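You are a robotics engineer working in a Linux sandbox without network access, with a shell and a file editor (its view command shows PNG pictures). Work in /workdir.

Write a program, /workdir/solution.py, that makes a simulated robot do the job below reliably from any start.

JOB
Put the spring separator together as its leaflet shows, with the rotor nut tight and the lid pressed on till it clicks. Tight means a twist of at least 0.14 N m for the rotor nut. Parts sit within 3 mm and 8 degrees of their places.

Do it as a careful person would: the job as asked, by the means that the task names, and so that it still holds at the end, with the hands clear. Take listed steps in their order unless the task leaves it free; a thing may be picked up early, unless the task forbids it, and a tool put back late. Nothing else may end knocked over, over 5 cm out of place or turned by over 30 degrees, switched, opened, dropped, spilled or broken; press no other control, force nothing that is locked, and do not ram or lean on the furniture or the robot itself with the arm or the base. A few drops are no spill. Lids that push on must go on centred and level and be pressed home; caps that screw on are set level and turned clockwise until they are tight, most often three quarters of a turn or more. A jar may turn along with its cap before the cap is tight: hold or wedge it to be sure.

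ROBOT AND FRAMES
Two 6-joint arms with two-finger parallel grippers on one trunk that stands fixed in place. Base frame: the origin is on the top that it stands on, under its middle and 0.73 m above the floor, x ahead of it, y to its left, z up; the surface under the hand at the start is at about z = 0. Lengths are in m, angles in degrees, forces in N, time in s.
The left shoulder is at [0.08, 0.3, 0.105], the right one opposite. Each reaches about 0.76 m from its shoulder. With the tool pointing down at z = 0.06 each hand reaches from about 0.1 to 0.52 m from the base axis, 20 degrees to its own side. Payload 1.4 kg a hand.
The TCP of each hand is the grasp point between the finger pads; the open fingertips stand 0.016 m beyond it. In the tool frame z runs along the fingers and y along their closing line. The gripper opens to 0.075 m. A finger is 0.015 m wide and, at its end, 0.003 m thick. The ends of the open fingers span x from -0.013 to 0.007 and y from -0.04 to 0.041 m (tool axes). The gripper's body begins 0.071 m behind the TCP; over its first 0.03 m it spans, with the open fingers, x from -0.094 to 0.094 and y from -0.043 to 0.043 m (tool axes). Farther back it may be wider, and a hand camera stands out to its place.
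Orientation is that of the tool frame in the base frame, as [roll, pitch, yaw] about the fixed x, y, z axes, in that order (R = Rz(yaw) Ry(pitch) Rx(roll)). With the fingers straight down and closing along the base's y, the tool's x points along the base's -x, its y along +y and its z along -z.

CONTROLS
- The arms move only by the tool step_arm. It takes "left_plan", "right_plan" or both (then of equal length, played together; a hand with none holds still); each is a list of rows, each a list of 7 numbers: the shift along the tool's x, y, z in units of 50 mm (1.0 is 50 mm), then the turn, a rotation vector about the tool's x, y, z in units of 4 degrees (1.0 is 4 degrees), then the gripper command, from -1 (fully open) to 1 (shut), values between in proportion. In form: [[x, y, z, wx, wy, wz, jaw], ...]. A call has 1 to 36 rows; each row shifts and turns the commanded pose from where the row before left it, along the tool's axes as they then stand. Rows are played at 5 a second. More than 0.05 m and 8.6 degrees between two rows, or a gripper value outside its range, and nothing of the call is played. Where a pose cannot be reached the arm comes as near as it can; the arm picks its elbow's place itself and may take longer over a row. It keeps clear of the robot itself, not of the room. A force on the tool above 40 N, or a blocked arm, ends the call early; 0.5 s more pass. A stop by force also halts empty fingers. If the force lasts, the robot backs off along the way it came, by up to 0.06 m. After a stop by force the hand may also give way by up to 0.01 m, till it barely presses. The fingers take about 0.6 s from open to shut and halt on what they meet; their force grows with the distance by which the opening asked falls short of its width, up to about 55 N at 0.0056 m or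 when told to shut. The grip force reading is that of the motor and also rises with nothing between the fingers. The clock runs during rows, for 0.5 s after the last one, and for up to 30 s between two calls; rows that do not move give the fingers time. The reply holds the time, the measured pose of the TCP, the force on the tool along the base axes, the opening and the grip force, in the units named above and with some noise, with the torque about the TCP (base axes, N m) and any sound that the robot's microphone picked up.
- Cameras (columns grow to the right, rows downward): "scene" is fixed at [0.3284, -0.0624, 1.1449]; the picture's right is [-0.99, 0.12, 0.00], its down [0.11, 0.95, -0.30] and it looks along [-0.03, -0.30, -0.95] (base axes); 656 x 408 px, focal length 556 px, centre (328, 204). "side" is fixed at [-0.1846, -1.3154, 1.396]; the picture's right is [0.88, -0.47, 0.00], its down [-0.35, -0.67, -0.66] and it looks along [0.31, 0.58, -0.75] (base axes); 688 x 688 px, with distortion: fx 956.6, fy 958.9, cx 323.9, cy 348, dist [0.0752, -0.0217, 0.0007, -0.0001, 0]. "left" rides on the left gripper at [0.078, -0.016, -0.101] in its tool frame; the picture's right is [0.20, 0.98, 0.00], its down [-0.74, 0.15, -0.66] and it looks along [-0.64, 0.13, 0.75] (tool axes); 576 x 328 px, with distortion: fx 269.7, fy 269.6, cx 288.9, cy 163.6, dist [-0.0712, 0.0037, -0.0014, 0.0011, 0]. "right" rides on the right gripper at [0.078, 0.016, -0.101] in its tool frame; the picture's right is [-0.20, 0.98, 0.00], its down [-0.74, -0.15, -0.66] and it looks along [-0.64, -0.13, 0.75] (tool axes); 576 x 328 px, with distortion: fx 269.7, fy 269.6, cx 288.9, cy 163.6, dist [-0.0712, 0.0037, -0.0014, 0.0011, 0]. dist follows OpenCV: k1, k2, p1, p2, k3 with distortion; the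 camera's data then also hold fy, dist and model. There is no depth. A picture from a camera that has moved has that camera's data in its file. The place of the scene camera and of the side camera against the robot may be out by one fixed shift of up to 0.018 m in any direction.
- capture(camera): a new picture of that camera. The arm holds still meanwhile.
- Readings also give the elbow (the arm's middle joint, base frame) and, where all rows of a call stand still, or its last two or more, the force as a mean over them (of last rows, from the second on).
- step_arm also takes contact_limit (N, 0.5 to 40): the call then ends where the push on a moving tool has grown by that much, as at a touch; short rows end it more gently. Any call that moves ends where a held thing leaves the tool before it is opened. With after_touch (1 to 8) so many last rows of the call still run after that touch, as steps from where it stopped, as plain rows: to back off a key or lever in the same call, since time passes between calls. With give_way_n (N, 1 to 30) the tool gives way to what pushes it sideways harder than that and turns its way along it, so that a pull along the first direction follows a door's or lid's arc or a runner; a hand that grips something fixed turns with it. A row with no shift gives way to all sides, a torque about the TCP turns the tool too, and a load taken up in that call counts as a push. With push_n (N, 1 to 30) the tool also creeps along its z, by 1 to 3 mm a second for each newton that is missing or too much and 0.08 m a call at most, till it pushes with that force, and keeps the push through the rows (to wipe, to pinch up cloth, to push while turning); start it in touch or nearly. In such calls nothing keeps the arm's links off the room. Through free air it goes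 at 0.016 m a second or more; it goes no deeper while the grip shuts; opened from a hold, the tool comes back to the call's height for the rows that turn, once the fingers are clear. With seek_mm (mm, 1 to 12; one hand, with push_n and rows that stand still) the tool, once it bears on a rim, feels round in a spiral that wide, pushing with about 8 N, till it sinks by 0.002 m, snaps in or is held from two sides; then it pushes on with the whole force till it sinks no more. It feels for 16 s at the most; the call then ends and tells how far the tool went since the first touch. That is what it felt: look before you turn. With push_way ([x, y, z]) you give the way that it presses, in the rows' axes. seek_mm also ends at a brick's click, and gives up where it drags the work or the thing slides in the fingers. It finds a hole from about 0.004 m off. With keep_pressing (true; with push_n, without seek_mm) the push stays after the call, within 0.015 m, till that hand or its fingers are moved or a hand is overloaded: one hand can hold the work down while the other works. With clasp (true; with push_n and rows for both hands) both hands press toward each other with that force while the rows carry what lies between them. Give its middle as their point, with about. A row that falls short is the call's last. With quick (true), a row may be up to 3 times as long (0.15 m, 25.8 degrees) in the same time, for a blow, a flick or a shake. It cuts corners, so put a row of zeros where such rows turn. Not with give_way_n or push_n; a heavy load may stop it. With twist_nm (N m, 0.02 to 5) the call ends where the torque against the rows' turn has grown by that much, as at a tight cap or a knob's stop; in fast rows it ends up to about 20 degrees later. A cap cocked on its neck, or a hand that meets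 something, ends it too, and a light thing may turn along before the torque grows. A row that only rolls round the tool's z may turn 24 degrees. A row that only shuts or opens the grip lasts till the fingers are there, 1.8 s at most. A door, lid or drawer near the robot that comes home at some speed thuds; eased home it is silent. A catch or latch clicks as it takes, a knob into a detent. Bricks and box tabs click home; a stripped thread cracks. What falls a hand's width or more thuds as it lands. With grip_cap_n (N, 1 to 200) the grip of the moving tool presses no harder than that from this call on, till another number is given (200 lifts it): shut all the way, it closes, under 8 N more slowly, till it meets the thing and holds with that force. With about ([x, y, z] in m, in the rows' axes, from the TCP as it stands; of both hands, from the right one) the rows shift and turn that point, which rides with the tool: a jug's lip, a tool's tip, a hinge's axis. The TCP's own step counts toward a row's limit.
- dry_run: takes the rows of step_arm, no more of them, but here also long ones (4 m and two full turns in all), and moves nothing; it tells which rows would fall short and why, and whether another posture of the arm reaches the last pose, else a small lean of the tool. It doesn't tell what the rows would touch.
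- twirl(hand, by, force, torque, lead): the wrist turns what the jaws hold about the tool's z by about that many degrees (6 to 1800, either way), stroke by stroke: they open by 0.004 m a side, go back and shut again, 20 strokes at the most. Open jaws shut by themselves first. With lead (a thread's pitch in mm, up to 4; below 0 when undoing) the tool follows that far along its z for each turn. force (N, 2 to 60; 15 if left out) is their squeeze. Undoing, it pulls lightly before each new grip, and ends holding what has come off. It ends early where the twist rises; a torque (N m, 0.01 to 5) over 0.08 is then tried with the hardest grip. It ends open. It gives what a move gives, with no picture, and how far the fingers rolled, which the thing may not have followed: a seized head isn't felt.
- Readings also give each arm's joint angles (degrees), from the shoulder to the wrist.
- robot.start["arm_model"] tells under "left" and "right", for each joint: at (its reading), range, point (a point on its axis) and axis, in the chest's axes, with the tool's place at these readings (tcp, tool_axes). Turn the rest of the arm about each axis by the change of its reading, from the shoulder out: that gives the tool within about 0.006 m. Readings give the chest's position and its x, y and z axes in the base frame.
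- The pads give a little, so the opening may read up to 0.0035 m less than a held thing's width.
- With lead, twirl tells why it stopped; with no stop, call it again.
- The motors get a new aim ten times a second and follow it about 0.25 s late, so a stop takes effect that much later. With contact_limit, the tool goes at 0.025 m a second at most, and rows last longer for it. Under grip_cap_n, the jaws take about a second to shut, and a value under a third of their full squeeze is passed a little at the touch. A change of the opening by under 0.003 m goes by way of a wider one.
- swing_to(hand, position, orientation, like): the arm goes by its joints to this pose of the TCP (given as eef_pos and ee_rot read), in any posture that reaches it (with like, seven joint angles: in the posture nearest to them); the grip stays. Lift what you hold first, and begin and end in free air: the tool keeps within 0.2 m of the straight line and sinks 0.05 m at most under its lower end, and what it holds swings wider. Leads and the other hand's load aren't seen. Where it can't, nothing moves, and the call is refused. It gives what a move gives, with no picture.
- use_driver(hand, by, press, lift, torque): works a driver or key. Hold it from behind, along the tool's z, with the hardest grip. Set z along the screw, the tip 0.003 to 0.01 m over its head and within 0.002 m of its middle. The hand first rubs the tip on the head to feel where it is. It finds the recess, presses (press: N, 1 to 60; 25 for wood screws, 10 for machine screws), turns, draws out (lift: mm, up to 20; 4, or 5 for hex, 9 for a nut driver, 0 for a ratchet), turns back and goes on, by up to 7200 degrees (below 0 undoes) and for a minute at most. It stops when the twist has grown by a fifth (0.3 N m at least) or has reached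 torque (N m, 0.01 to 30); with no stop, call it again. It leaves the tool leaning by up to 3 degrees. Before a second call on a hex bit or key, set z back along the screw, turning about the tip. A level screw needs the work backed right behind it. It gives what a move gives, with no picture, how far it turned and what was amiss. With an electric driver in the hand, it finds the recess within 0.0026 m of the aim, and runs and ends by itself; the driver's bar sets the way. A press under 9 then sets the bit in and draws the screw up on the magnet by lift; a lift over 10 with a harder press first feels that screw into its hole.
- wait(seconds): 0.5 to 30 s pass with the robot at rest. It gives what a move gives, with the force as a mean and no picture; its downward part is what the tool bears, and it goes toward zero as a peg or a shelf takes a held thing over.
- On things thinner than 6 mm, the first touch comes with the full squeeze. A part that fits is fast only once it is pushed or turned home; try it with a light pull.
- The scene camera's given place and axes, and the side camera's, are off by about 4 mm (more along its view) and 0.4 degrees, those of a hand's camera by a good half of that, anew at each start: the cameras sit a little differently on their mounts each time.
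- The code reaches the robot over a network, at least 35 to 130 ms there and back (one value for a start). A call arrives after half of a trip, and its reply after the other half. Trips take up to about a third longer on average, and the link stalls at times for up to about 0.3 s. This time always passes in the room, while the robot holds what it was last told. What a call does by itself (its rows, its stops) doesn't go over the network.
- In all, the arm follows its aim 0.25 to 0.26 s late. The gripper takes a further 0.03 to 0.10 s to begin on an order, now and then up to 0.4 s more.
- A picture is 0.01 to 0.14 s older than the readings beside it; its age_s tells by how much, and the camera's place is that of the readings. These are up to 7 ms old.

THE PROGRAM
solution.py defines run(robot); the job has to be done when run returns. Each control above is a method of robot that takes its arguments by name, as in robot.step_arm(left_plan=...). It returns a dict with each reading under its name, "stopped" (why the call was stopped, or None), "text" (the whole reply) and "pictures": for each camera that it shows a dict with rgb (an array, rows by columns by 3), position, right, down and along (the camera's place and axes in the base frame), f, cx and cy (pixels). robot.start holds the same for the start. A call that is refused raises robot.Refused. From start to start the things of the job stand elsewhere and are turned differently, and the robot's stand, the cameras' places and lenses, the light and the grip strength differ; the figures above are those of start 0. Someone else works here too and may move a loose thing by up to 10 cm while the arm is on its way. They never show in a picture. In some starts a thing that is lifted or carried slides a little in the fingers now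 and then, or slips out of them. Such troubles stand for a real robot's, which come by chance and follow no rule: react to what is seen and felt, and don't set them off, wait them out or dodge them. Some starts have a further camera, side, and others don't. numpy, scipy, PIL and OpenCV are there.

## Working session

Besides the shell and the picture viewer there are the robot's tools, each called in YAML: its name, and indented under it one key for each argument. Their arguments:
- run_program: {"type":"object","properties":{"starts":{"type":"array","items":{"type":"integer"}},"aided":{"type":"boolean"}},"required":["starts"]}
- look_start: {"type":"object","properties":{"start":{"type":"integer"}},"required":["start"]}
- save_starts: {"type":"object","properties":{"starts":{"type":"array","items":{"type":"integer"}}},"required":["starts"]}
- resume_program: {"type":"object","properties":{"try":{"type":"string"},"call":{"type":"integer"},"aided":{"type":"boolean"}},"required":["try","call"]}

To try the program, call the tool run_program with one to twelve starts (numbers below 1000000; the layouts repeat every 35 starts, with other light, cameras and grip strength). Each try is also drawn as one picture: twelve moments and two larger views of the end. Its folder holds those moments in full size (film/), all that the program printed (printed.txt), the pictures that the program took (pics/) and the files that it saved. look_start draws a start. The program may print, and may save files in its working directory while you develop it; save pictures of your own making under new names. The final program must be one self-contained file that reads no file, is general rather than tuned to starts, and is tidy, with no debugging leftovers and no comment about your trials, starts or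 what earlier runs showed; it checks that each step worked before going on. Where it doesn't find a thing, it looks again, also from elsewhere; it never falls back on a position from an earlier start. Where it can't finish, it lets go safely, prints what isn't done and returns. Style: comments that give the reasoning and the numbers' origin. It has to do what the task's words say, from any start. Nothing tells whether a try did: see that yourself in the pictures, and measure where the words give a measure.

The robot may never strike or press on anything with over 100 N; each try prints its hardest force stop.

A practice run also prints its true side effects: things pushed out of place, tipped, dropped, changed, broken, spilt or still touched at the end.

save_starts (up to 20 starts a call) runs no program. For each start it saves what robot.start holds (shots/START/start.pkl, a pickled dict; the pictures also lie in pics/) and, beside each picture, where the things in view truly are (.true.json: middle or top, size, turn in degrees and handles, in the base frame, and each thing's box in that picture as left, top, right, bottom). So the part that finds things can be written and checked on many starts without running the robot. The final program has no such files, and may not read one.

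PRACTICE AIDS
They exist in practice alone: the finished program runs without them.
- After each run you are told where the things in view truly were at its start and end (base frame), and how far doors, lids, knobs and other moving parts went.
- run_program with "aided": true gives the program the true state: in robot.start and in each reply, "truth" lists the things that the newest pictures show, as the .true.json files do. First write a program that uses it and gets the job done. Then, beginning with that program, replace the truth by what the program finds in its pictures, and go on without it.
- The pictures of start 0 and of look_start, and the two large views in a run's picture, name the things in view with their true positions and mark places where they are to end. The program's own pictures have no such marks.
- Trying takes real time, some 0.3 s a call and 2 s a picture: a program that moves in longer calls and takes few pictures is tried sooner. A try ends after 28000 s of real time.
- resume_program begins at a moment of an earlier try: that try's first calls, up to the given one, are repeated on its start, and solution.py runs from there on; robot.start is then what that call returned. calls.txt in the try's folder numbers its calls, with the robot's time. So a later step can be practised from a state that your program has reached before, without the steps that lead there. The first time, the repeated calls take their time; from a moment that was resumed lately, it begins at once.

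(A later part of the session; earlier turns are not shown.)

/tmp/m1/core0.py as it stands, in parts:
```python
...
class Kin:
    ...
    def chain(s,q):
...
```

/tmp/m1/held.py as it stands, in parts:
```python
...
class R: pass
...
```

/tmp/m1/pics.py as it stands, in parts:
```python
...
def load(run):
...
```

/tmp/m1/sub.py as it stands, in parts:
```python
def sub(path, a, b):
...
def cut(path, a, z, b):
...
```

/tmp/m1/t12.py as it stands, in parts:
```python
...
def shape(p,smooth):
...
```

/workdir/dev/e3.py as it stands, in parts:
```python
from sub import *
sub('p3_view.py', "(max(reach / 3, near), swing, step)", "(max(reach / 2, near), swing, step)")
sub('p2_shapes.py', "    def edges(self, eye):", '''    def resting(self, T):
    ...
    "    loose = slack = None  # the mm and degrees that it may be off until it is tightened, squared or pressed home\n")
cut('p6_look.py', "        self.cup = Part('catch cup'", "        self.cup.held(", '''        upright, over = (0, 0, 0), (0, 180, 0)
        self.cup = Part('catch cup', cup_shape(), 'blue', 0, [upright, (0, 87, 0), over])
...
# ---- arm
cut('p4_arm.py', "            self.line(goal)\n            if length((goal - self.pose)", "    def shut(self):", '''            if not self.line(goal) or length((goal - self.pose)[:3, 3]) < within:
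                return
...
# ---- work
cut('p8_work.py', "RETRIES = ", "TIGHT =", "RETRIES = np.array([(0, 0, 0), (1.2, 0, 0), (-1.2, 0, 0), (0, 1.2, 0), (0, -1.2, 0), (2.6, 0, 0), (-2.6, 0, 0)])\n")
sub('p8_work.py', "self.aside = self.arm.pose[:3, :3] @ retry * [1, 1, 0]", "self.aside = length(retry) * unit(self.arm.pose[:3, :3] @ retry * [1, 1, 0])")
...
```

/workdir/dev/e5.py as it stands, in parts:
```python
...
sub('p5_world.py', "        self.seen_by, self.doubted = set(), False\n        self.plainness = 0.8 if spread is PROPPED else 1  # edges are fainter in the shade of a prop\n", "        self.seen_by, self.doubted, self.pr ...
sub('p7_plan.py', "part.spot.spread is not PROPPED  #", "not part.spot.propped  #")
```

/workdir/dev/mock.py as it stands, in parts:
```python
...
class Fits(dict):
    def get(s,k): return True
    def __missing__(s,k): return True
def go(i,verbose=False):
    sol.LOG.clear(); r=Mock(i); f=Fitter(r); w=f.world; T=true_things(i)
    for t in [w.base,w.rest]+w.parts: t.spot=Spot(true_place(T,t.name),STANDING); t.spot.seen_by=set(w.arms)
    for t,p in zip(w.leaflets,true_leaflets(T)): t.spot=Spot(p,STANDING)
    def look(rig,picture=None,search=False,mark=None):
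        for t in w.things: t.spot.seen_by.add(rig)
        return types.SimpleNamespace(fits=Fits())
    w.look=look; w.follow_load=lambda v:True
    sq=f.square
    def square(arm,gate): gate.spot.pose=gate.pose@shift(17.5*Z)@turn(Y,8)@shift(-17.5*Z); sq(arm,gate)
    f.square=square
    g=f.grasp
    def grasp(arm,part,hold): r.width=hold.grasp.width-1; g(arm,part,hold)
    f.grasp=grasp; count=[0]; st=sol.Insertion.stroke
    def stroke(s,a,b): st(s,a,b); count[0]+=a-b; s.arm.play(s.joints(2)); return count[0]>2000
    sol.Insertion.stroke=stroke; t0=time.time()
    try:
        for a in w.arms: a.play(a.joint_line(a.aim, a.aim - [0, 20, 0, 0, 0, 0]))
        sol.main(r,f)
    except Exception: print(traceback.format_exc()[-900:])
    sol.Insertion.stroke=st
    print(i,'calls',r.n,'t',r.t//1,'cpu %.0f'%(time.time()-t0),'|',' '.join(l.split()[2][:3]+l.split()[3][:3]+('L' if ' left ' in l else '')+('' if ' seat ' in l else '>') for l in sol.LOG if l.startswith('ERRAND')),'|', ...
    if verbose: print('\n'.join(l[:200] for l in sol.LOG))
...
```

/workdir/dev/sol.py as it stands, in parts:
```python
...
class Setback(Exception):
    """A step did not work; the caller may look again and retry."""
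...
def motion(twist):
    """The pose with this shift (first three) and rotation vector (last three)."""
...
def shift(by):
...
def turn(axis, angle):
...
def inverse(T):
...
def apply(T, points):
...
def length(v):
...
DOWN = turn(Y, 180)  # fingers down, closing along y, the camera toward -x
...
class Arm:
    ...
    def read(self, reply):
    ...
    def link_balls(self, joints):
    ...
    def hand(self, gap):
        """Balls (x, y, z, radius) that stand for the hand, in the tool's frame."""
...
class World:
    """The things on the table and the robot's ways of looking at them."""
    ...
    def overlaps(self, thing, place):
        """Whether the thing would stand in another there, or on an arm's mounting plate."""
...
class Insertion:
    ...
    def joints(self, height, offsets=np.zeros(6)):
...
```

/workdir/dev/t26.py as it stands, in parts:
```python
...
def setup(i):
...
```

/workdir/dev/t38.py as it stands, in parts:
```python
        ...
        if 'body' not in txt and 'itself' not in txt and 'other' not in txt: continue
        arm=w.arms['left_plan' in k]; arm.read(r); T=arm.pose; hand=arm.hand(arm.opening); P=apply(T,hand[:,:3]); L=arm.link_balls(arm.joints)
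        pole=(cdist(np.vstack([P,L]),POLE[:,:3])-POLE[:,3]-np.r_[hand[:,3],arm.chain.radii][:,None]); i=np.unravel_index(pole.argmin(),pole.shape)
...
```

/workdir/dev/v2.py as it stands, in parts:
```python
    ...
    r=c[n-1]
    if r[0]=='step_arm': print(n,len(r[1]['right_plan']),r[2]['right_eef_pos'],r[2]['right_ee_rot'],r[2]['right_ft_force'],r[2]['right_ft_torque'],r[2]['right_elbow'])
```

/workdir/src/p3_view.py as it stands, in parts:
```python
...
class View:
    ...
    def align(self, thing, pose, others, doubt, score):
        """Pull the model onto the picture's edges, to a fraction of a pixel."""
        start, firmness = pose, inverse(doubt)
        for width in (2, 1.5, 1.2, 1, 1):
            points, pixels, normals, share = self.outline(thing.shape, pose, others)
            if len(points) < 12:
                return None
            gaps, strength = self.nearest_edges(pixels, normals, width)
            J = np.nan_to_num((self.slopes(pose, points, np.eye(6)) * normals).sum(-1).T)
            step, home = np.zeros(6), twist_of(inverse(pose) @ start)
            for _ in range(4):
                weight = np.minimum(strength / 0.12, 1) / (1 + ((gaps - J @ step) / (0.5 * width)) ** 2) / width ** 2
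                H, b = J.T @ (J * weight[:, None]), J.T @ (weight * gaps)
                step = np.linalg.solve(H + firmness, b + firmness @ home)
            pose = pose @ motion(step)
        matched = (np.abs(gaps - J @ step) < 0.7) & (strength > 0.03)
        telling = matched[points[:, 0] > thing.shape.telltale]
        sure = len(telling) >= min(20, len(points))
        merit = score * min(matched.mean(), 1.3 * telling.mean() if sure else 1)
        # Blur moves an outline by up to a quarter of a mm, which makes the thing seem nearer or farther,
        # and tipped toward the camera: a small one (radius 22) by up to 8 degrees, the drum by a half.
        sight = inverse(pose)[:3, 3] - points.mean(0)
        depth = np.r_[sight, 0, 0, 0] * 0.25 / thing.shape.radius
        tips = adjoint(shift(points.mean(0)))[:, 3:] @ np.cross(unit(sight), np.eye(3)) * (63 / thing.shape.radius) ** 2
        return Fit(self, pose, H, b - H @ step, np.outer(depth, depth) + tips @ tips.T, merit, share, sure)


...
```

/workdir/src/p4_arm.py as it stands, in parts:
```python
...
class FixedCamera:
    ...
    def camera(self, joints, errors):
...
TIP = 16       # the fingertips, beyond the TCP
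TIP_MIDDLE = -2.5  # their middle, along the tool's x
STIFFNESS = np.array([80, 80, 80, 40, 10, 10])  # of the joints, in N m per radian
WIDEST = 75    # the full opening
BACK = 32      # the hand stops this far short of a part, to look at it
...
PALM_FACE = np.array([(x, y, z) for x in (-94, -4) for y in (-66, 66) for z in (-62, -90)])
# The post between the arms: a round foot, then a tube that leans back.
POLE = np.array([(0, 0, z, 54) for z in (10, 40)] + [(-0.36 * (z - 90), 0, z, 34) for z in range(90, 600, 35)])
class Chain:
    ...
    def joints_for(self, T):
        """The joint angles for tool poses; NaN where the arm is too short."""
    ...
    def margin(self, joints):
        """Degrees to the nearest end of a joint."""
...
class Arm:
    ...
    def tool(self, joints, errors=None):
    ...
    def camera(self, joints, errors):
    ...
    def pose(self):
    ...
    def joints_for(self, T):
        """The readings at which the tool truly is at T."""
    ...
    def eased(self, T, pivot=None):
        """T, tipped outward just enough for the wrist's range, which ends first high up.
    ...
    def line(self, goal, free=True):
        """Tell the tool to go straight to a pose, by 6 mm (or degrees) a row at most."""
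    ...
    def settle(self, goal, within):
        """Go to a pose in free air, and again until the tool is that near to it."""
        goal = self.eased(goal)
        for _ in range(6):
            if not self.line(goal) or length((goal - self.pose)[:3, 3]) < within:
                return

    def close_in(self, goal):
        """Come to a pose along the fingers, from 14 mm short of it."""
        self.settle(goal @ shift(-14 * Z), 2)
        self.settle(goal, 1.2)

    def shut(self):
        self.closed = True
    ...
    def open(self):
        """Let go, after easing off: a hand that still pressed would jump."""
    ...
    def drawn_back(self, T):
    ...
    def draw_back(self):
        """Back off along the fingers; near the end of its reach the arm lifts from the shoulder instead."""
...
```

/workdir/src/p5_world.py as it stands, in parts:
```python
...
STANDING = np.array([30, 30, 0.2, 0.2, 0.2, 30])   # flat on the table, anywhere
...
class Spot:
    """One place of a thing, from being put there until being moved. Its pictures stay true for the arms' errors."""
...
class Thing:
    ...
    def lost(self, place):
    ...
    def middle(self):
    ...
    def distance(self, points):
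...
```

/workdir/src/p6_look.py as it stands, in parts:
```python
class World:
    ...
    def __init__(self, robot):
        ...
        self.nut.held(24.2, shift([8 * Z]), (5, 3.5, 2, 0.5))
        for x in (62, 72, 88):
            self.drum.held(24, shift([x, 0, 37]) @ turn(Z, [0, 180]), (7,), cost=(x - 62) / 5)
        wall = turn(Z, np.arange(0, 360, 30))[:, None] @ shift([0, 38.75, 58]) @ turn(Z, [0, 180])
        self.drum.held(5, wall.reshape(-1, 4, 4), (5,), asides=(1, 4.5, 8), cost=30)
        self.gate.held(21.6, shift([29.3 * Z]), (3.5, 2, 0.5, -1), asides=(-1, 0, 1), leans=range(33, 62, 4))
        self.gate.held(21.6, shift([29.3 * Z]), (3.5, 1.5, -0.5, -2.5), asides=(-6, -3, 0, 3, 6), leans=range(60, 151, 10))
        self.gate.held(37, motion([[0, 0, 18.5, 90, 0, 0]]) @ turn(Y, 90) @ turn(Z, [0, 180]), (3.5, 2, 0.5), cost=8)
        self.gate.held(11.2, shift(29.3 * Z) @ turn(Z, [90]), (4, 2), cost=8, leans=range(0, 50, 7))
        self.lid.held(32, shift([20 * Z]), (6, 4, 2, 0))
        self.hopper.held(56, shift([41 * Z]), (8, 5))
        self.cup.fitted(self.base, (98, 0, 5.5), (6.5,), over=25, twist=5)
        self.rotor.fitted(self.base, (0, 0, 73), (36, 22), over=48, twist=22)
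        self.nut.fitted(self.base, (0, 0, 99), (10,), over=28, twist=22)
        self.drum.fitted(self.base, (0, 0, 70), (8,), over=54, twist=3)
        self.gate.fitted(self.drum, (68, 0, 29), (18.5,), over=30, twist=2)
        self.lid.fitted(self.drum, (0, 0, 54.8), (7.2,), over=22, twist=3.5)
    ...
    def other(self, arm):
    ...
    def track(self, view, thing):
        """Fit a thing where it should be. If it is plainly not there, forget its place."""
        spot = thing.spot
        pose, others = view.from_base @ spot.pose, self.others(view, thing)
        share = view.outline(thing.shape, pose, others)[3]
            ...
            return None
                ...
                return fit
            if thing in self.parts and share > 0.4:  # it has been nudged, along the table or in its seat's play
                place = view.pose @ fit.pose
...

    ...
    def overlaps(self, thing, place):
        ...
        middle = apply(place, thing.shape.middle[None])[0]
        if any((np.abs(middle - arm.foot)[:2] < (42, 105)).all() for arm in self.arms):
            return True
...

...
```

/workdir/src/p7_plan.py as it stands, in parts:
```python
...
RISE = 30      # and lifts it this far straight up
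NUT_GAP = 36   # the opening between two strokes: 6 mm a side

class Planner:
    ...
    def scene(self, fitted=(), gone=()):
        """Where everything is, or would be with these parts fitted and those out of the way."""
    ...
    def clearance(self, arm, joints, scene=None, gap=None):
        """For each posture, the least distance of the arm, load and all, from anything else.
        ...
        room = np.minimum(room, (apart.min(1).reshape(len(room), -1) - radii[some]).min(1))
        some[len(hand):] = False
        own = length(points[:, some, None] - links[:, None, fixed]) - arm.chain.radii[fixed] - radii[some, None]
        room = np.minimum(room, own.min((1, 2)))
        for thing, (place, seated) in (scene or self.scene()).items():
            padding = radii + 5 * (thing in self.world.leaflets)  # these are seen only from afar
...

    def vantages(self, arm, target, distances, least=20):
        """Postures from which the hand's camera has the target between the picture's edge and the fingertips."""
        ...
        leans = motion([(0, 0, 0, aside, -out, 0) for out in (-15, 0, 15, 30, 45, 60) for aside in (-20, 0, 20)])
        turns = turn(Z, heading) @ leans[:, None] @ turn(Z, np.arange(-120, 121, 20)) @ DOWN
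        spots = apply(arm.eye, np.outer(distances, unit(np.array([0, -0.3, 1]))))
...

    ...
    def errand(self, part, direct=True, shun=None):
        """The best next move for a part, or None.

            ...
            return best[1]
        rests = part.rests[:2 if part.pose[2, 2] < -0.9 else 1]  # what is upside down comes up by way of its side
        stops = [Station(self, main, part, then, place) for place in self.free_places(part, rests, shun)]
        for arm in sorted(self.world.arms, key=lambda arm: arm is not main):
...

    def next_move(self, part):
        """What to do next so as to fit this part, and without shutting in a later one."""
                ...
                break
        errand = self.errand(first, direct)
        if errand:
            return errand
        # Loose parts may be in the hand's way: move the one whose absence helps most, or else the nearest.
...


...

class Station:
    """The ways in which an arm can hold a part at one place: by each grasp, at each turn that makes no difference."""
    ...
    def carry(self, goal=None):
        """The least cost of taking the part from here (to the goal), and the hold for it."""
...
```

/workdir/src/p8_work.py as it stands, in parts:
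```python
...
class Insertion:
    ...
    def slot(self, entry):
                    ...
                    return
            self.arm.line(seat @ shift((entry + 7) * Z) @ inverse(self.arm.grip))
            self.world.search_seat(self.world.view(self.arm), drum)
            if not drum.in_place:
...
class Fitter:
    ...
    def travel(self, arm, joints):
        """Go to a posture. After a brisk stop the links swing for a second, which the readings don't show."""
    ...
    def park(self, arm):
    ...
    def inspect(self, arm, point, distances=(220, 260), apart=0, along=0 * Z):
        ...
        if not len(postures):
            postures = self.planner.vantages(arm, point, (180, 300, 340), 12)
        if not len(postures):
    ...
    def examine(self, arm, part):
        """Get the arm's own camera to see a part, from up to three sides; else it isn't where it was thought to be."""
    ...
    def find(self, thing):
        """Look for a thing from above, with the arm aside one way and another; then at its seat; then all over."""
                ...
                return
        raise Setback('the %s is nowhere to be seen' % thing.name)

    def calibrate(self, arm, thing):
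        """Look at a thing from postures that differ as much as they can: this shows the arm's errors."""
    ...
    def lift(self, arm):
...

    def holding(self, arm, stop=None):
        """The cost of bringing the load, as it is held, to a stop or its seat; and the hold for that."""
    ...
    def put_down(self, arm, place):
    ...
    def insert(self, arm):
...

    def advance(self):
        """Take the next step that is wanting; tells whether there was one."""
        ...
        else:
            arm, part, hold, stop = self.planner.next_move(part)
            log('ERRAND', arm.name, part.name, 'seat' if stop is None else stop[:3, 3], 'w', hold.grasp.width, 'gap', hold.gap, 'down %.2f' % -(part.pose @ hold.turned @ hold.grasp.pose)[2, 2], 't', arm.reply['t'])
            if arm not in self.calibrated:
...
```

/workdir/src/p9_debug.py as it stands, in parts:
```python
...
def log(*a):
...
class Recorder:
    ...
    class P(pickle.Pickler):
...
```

View /tmp/a.png

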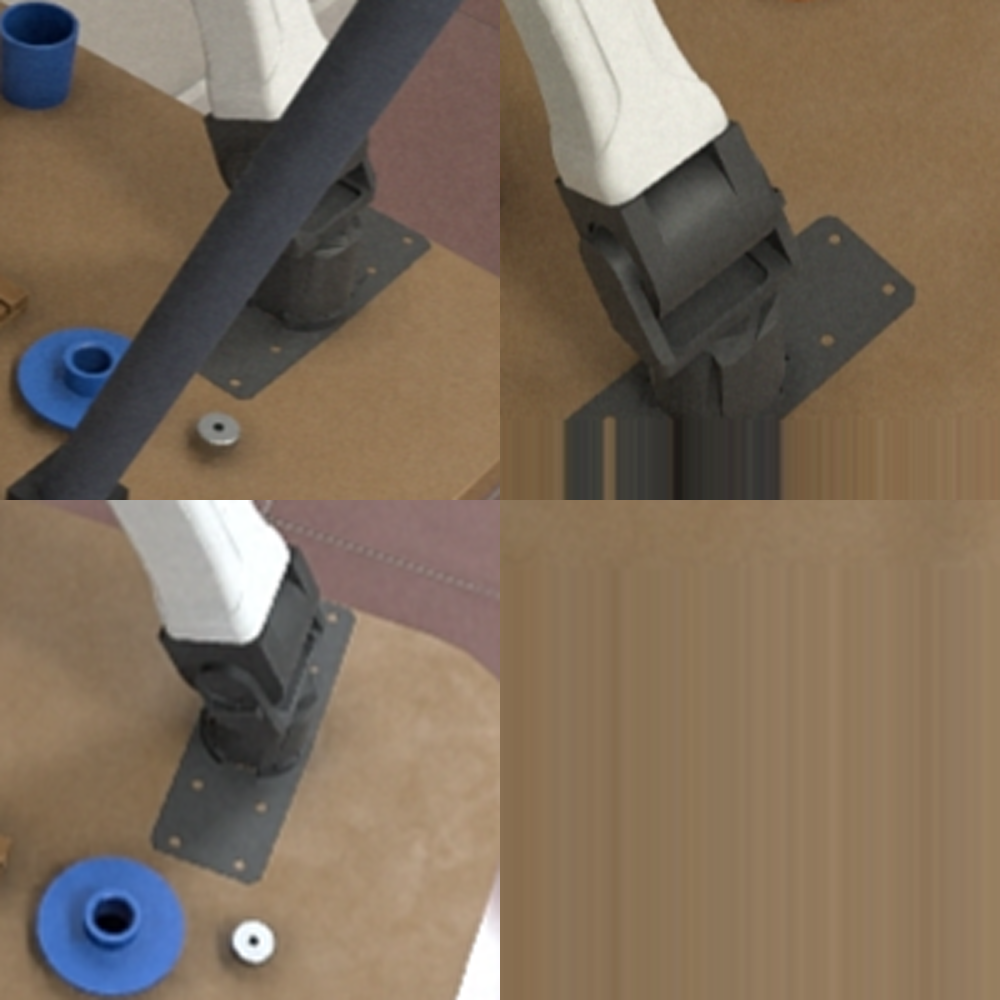

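```bash
cd /workdir/dev; cat > t39.py <<'EOF'
from held import *
rows=[];rows2=[]
for f in sorted(glob.glob('/workdir/runs/02[346]_start*')):
    run=f.split('/')[-1].replace('_start','s'); s,c=load(run); R.start=s; w=World(R)
    for n,(name,k,r) in enumerate(c):
        if name!='step_arm' or isinstance(r,str): continue
        txt=str(r.get('stopped'))+str({a:b for a,b in r.items() if 'reach' in a}); bad='body' in txt
        arm=w.arms['left_plan' in k]; arm.read(r); T=arm.pose; hand=arm.hand(arm.opening); P=apply(T,hand[:,:3]); L=arm.link_balls(arm.joints)
        fixed=arm.chain.carriers<2; own=cdist(P,L[fixed])-hand[:,3:]-arm.chain.radii[fixed]; j=np.unravel_index(own.argmin(),own.shape)
        if own.min()<22: rows.append((run,n+1,int(bad),round(own.min()),hand[j[0]].round().tolist(),int(j[1]),arm.joints.round().tolist()))
        d=np.maximum(np.abs(P-arm.foot)[:,:2]-[42,105],0); over=length(d)<hand[:,3]*0.7+1e-9
        if over.any():
            z=(P[:,2]-hand[:,3])[over]; 
            if z.min()<90: rows2.append((run,n+1,int(bad),round(z.min()),(P[over][z.argmin()]-arm.foot).round().tolist(),hand[over][z.argmin()].round().tolist()))
last=None
for r in rows:
    key=(r[0],r[2],r[3]//2,r[4],r[5])
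    if key!=last: print(*r)
    last=key
print()
for r in rows2[:40]: print(*r)
EOF
python3 t39.py | sed 's/\.0//g; s/, / /g'
```

```text
024s42 397 0 17 [-58 40 -72 15] 3 [5 -29 148 77 138 -38]
024s42 433 0 18 [-58 40 -72 15] 3 [4 -29 149 76 138 -40]
024s42 469 0 17 [-58 40 -72 15] 3 [6 -28 148 78 138 -38]
024s42 510 0 19 [-58 40 -72 15] 3 [5 -28 148 76 138 -39]
024s42 546 0 16 [-58 40 -72 15] 3 [4 -28 149 77 138 -38]
024s42 582 0 19 [-34 40 -72 15] 3 [4 -28 148 76 138 -39]
024s42 659 0 15 [-58 40 -72 15] 3 [6 -28 148 78 138 -37]
024s42 695 0 18 [-58 40 -72 15] 3 [5 -28 148 77 138 -39]
024s42 736 0 16 [-58 40 -72 15] 3 [5 -29 149 77 138 -39]
024s64 270 0 3 [86 17 -110 21] 5 [52 -6 140 74 106 -25]
024s64 272 1 3 [86 17 -110 21] 5 [52 -6 140 73 106 -25]
024s64 284 0 12 [86 17 -110 21] 6 [54 -6 134 81 105 -23]
024s64 285 0 16 [4 41 -42 0] 3 [42 -1 137 77 102 -39]
024s64 287 0 9 [4 46 -52 0] 3 [41 -1 141 72 102 -40]
024s64 288 0 7 [-10 40 -72 15] 3 [40 -0 144 69 103 -40]
024s64 289 0 8 [-10 40 -72 15] 3 [40 -0 144 69 103 -41]
026s46 91 0 18 [85 17 -110 21] 4 [119 -19 137 61 92 -30]
026s46 93 0 16 [85 17 -110 21] 4 [119 -18 140 56 92 -30]
026s46 94 0 13 [85 17 -110 21] 3 [119 -16 142 52 91 -30]
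026s46 96 0 18 [85 17 -110 21] 4 [118 -19 138 60 91 -30]
026s64 260 0 1 [86 17 -110 21] 5 [52 -3 140 74 107 -23]
026s64 262 1 0 [86 17 -110 21] 5 [53 -3 141 74 107 -23]
026s64 264 0 9 [86 17 -110 21] 6 [55 -3 134 81 106 -21]
026s64 265 0 11 [4 46 -52 0] 3 [35 -10 139 76 99 -46]
026s64 267 1 7 [4 46 -52 0] 3 [34 -10 141 74 99 -46]
026s64 269 0 19 [4 36 -32 0] 3 [35 -10 135 81 98 -46]
026s64 270 0 16 [4 41 -42 0] 3 [41 -1 137 77 102 -40]
026s64 272 0 8 [4 46 -52 0] 3 [41 -1 141 73 103 -40]
026s64 273 1 7 [4 46 -52 0] 3 [40 -1 143 71 103 -40]
026s64 274 0 18 [4 41 -42 0] 3 [42 -1 136 78 103 -39]
026s64 294 1 13 [86 17 -110 21] 6 [51 -10 134 83 106 -25]
026s64 295 1 6 [86 17 -110 21] 5 [52 -7 138 78 106 -24]
026s64 296 0 14 [4 41 -42 0] 3 [42 -1 138 77 103 -39]
026s64 298 0 8 [4 46 -52 0] 3 [40 -1 142 73 103 -40]
026s64 299 1 7 [-10 40 -72 15] 3 [39 -1 144 70 103 -41]
026s64 300 0 17 [4 41 -42 0] 3 [41 -1 137 77 103 -40]
026s64 301 0 11 [4 46 -52 0] 3 [35 -10 139 76 99 -46]
026s64 303 1 7 [4 46 -52 0] 3 [34 -10 141 74 99 -47]
026s64 305 0 19 [4 36 -32 0] 3 [35 -10 135 81 98 -46]
026s64 306 0 10 [4 -41 -42 0] 3 [-57 -2 139 77 81 44]
026s64 309 1 8 [4 -46 -52 0] 3 [-57 -2 140 75 81 44]
026s64 311 0 20 [4 -32 -24 0] 3 [-58 -2 133 82 82 43]

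023s12 360 0 89 [-32 105 89] [4 58 -42 0]
023s8 450 0 88 [23 104 88] [4 -58 -42 0]
024s46 9 0 80 [50 107 95] [-58 40 -72 15]
026s46 6 0 79 [49 107 94] [-58 40 -72 15]
026s46 274 0 64 [18 118 85] [85 17 -110 21]
026s46 281 1 49 [23 118 70] [85 17 -110 21]
026s46 282 0 68 [13 110 89] [85 17 -110 21]
026s46 283 0 52 [12 113 73] [85 17 -110 21]
026s64 306 0 63 [39 -87 63] [-58 -36 -32 0]
026s64 307 0 63 [39 -87 63] [-58 -36 -32 0]
026s64 309 1 58 [38 -85 58] [-58 -36 -32 0]
026s64 310 1 57 [38 -85 57] [-58 -36 -32 0]
```

```bash
cd /workdir/dev; cat > e6.py <<'EOF'
from sub import *
cut('p7_plan.py', "        some[len(hand):] = False\n", "        for thing, (place, seated) in", '''        # It stops a hand 8 mm from its own upper arm, and its plate is solid up to the first joint.
        close = np.flatnonzero((hand[:, 2] < -20) | (np.arange(len(hand)) % 8 == 0))
        own = length(points[:, close, None] - links[:, None, fixed]) - arm.chain.radii[fixed] - radii[close, None]
        room = np.minimum(room, own.min((1, 2)) - 5)
        for foot in (arm.foot, other.foot):
            outside = length(np.maximum(np.abs(points[:, close] - foot) - PLATE, 0)) - radii[close]
            room = np.minimum(room, outside.min(1))
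''')
sub('p4_arm.py', "# The post between the arms", "PLATE = np.array([42, 105, 55])  # half the length and width of an arm's mounting plate, and its first joint's height\n# The post between the arms")
sub('p6_look.py', "(np.abs(middle - arm.foot)[:2] < (42, 105)).all()", "(np.abs(middle - arm.foot) < PLATE)[:2].all()")
sub('p8_work.py', "            self.arm.line(seat @ shift((entry + 7) * Z) @ inverse(self.arm.grip))\n", "            self.arm.line(self.arm.eased(seat @ shift((entry + 7) * Z) @ inverse(self.arm.grip)))\n")
sub('p3_view.py', "        telling = matched[points[:, 0] > thing.shape.telltale]\n", "        telling = matched[(points[:, 0] > thing.shape.telltale) | thing.seated]\n")
sub('p6_look.py', "if thing in self.parts and share > 0.4:", "if thing in self.parts and share > (0.25 if thing.seated else 0.4):")
sub('p6_look.py', "(4, 2), cost=8, leans=range(0, 50, 7))", "(4, 2), cost=4, leans=range(0, 92, 7))")
sub('p7_plan.py', '''        rests = part.rests[:2 if part.pose[2, 2] < -0.9 else 1]  # what is upside down comes up by way of its side
''', '''        # What is upside down comes up by way of its side; the gate on its narrow side offers its broad faces.
        rests = part.rests[:2 if part.pose[2, 2] < -0.9 or part is self.world.gate else 1]
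''')
EOF
python3 e6.py; ./build.sh; cat > t40.py <<'EOF'
from t26 import *
for i in map(int,sys.argv[1:]):
    f,w,P=setup(i); g=w.gate
    for flip in (0,180):
      g.spot.pose=g.pose@shift(18.5*Z)@turn(X,flip)@shift(-18.5*Z)
      for arm in w.arms:
        st=Station(P,arm,g,P.scene(gone=[w.lid]),g.pose); idx=np.argwhere(np.isfinite(st.rough)); print(i,flip,arm.name,'able',len(idx),'carry',st.carry()[0])
        rows=[]
        for k,t in idx:
            J=st.joints[k,t]; gap=g.grasps[k].width+8
            c=P.clearance(arm,J,st.scene,gap); T=arm.tool(J[0])
            rows.append((c.min(),c.argmin(),st.rough[k,t],g.grasps[k].width,*T[:3,2]*100,*J[0]))
        rows=np.array(rows)
        if len(rows): print(rows[np.argsort(-rows[:,0])][:3].round())
EOF
python3 t40.py 29
```

```text
29 0 right able 522 carry inf
[[ -1.   4.  46.  22. -26. -47. -85.  42.  -1. 145.  67. 100. -40.]
 [ -2.   3.  46.  22. -26. -47. -85.  41.  -2. 145.  67. 100. -40.]
 [ -2.   4.  46.  22. -26. -45. -86.  41.  -2. 146.  66. 100. -40.]]
29 0 left able 25 carry inf
[[-24.   0.   7.  22. -12. -75. -66.  79.  47.  75.  11.  75. -13.]
 [-24.   0.   7.  22. -12. -75. -66.  79.  47.  74.  11.  75. -13.]
 [-24.   0.   7.  22. -12. -75. -66.  79.  47.  74.  12.  75. -13.]]
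29 180 right able 517 carry inf
[[  0.   0.  45.  22. -14.  37. -92. -58.  -7. 144.  66.  85.  42.]
 [  0.   0.  45.  22. -14.  37. -92. -56.  -9. 145.  66.  85.  44.]
 [  0.   0.  46.  22. -10.  52. -85. -63.   2. 142.  67.  81.  37.]]
29 180 left able 26 carry inf
[[ -7.   3.  47.  22. -25. -74. -63.  77.  56.  58.  20.  66.  -6.]
 [ -7.   3.  47.  22. -25. -74. -63.  77.  55.  60.  19.  66.  -6.]
 [ -8.   3.  47.  22. -25. -74. -63.  77.  56.  58.  20.  66.  -6.]]
```

```bash
cd /workdir/dev; cat > t41.py <<'EOF'
from held import *
F=[]
for f in sorted(glob.glob('/workdir/runs/02[346]_start*')):
    run=f.split('/')[-1].replace('_start','s'); s,c=load(run)
    for n,(name,k,r) in enumerate(c):
        if name!='step_arm' or isinstance(r,str): continue
        side='left' if 'left_plan' in k else 'right'; rows=k[side+'_plan']
        if rows[-1][6]<0.99:
            F.append(length(np.array(r[side+'_ft_force'])))
            if F[-1]>13: print(run,n+1,len(rows),r[side+'_ft_force'],r[side+'_eef_pos'])
print(len(F),np.percentile(F,[50,90,99,99.9]))
EOF
python3 t41.py | tail -30
```

```text
023s3 276 1 [9.7, 11.0, 1.3] [0.4144, 0.1512, 0.0563]
024s46 305 2 [-0.8, -2.8, 18.7] [0.2125, -0.1251, 0.0262]
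024s46 306 2 [-7.3, -3.4, 13.0] [0.2199, -0.1257, 0.0235]
024s46 307 1 [-7.6, -3.8, 12.3] [0.22, -0.1257, 0.0236]
024s46 309 1 [-8.1, -5.3, 11.8] [0.2202, -0.1257, 0.0235]
024s49 20 14 [-10.4, -11.3, -3.9] [0.461, 0.1855, 0.0907]
026s46 277 3 [-1.7, -3.1, 15.0] [0.213, -0.1252, 0.0288]
026s46 278 2 [-0.5, 1.1, 22.1] [0.2127, -0.1254, 0.0265]
026s46 279 2 [0.7, -0.7, 30.3] [0.2132, -0.1259, 0.0275]
026s46 280 2 [-0.9, -3.0, 35.6] [0.2124, -0.1274, 0.0246]
1993 [ 2.19  5.81 10.08 22.2 ]
```

```bash
cd /workdir/dev; cat > e7.py <<'EOF'
from sub import *
sub('p4_arm.py', '''            if not self.line(goal) or length((goal - self.pose)[:3, 3]) < within:
                return
''', '''            if not self.line(goal) or length((goal - self.pose)[:3, 3]) < within or length(self.force) > BLOCKED:
                return
''')
sub('p4_arm.py', "WIDEST = 75 ", "BLOCKED = 16   # N; the joints' friction alone reads as up to 15\nWIDEST = 75 ")
sub('p4_arm.py', '''        """Go to a pose in free air, and again until the tool is that near to it."""''', '''        """Go to a pose in free air, and again until the tool is that near to it or meets something."""''')
sub('p4_arm.py', '''        self.settle(goal @ shift(-14 * Z), 2)
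        self.settle(goal, 1.2)
''', '''        self.settle(goal @ shift(-14 * Z), 2)
        if length(self.force) < BLOCKED:
            self.settle(goal, 1.2)
''')
cut('p7_plan.py', "    def vantages(self, arm,", "        turns = turn(Z, heading)", '''    def vantages(self, arm, target, distances, least=20, lean=20):
        """Postures from which the hand's camera has the target between the picture's edge and the fingertips."""
        heading = np.degrees(np.arctan2(*(target - arm.foot)[1::-1]))
        leans = motion([(0, 0, 0, aside, -out, 0) for out in range(60, -lean, -15) for aside in range(-lean, lean + 1, 20)])
''')
sub('p8_work.py', "(180, 300, 340), 12)", "(190, 240, 320), 12, 40)")
sub('p8_work.py', "        raise Setback('the %s is nowhere to be seen' % thing.name)\n", "        del thing.let_downs[:-1]  # it may be at one of those places after all\n        raise Setback('the %s is nowhere to be seen' % thing.name)\n")
sub('p7_plan.py', "    def next_move(self, part):", '''    def shove(self, part):
        """For a flat part that no grasp reaches: how to push it, with shut fingers, to where one does; or None."""
        world, arm, scene = self.world, self.world.main, self.scene()
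        points = apply(part.pose, part.shape.points)
        if points[:, 2].max() > 30:
            return None  # it would topple
        sole = points[points[:, 2] < points[:, 2].min() + 1.5].mean(0) * [1, 1, 0]
        leans = motion([(0, 0, 0, x, y, 0) for x in range(-30, 31, 15) for y in range(-30, 31, 15)])
        turns = (leans[:, None] @ turn(Z, range(0, 360, 30)) @ DOWN).reshape(-1, 4, 4) @ shift([-TIP_MIDDLE, 0, -TIP])
        best = np.inf, None
        for way in turn(Z, range(0, 360, 30))[:, :3, 0]:
            places = shift(np.outer([15, 30, SHOVE - 14], way)) @ part.pose
            swept = apply(places, part.shape.points[::4]).reshape(-1, 3)
            if world.overlaps(part, places[-1]) or any(
                    thing.distance(swept).min() < 2 for thing in world.things if thing is not part):
                continue
            tools = shift(sole + way * (((points - sole) @ way).min() - 14) + 5.5 * Z) @ turns
            joints = arm.joints_for(np.stack([arm.drawn_back(tools), tools, shift(SHOVE * way) @ tools], 1))
            able = arm.chain.margin(joints).min(1) > 3
            if able.any():
                room = np.min([self.clearance(arm, joints[able, i], self.scene(gone=[part] * (i == 2)), 0)
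                               for i in range(3)], 0)
                cost = 200 / max(room.max(), 1) + Station(self, arm, part, scene, places[-1]).carry()[0]
                if room.max() > 4 and cost < best[0]:
                    best = cost, Shove(part, tools[able][room.argmax()], SHOVE * way)
        log('shove', part.name, best[0], best[1] and best[1].by)
        return best[1]

    def next_move(self, part):''')
sub('p7_plan.py', "        errand = self.errand(first, direct)\n        if errand:\n", "        errand = self.errand(first, direct) or self.shove(first)\n        if errand:\n")
sub('p7_plan.py', "NUT_GAP = 36 ", "SHOVE = 60     # how far the fingers go to push a part out of a corner; the first 14 mm are air\nNUT_GAP = 36 ")
sub('p7_plan.py', "class Station:", '''class Shove(NamedTuple):
    part: Part
    tool: np.ndarray  # where the hand begins
    by: np.ndarray


class Station:''')
sub('p8_work.py', "    def holding(self, arm, stop=None):", '''    def shove(self, arm, part, tool, by):
        """Push a part along the table; it has to be found anew."""
        self.park(self.world.other(arm))
        arm.gap, before = 0, part.middle
        self.travel(arm, arm.joints_for(arm.drawn_back(tool)))
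        self.world.look(arm, search=True)
        if part.spot and length(part.middle - before) < 6:
            tool = shift((part.middle - before) * [1, 1, 0]) @ tool
            arm.close_in(tool)
            if length((tool - arm.pose)[:3, 3]) < 3.5:
                arm.line(shift(by) @ arm.told)
                part.lost(shift(0.8 * by) @ part.pose)
            else:
                arm.barred.append(arm.joints_for(tool))
            arm.draw_back()

    def holding(self, arm, stop=None):''')
cut('p8_work.py', "        else:\n            arm, part, hold, stop = self.planner.next_move(part)", "        return True\n\n    def leave", '''        else:
            self.carry_out(self.planner.next_move(part))
''')
sub('p8_work.py', "    def advance(self):", '''    def carry_out(self, move):
        """Do a planned move, once the arm has seen the part with its own camera."""
        arm, part = move[:2]
        log('ERRAND', arm.name, part.name, *(['shove>'] if isinstance(move, Shove) else ['seat' if move.stop is None else (move.stop[:3, 3].round(), round(move.stop[2, 1], 1)), 'w', move.hold.grasp.width, 'gap', move.hold.gap, 'down %.2f' % -(part.pose @ move.hold.turned @ move.hold.grasp.pose)[2, 2]]), 't', arm.reply['t'])
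        if arm not in self.calibrated:
            self.calibrate(arm, part)
        elif arm not in part.spot.seen_by:
            self.examine(arm, part)
        elif isinstance(move, Shove):
            self.shove(*move)
        else:
            self.grasp(arm, part, move.hold)
            self.lift(arm)
            self.insert(arm) if move.stop is None else self.put_down(arm, move.stop)
            arm.barred.clear()

    def advance(self):''')
sub('p7_plan.py', "Shove(part, tools[able]", "Shove(arm, part, tools[able]")
sub('p7_plan.py', "class Shove(NamedTuple):\n", "class Shove(NamedTuple):\n    arm: Arm\n")
EOF
python3 e7.py; ./build.sh; python3 - <<'EOF'
s=open('mock.py').read()
s=s.replace("    g=f.grasp\n","    def find(t): t.spot=Spot(shift((t.let_downs[-1]-apply(last[t],t.shape.middle[None])[0])*[1,1,0])@last[t],STANDING); t.spot.seen_by=set(w.arms)\n    f.find=find; last={}; lost=sol.Thing.lost\n    def lost2(t,place): last[t]=place; lost(t,place)\n    sol.Thing.lost=lost2\n    g=f.grasp\n")
s=s.replace("""' '.join(l.split()[2][:3]+l.split()[3][:3]+('L' if ' left ' in l else '')+('' if ' seat ' in l else '>') for l in sol.LOG if l.startswith('ERRAND'))""","""' '.join(('nut' if 'nut' in l else l.split()[2][:3])+('L' if ' left ' in l else '')+('' if ' seat ' in l else '>')+('!' if 'shove' in l else l.split(' w ')[1][:2] if 'gate' in l else '') for l in sol.LOG if l.startswith('ERRAND')),[l.split()[-1] for l in sol.LOG if l.startswith('errand chute')]""")
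s=s.replace(""",'|',[l.replace('np.float64','') for l in sol.LOG if l.startswith('tighten ')],[l.split(']')[1].replace('np.float64','')[:12] for l in sol.LOG if l.startswith('square')]""","")
open('mock.py','w').write(s)
EOF
time ./runmock.sh 29 18 11 7 0 20 25 33 2 5
```

```text
29 calls 295 t 498.0 cpu 33 | cat rot nut dru chu>! chu>21 chu21 lid hop ['inf', '85', '32']
18 calls 293 t 482.0 cpu 14 | chu>37 cat rot nut dru chu11 lid hop ['112']
11 calls 303 t 547.0 cpu 60 | hop> cat rot nut dru chuL>21 chuL>21 chu21 chu21 lid hop ['106', '106']
7 calls 280 t 468.0 cpu 7 | cat rot nut dru chu21 lid hop []
0 calls 290 t 486.0 cpu 18 | cat rot nut chu>21 dru chu21 lid hop ['61']
20 calls 307 t 501.0 cpu 19 | hop> cat rot nut dru chu>37 chu21 lid hop ['72', '32']
25 calls 280 t 462.0 cpu 11 | cat rot nut dru chu21 lid hop ['31']
33 calls 279 t 453.0 cpu 9 | cat rot nut dru chu21 lid hop ['37']
2 calls 299 t 495.0 cpu 24 | cat rot nut dru> dru chu>21 chu21 lid hop ['48']
5 calls 287 t 471.0 cpu 23 | cat rot nut dru chu>37 chu21 lid hop ['61']
real	1m55.234s
user	3m41.723s
sys	0m3.584s
```

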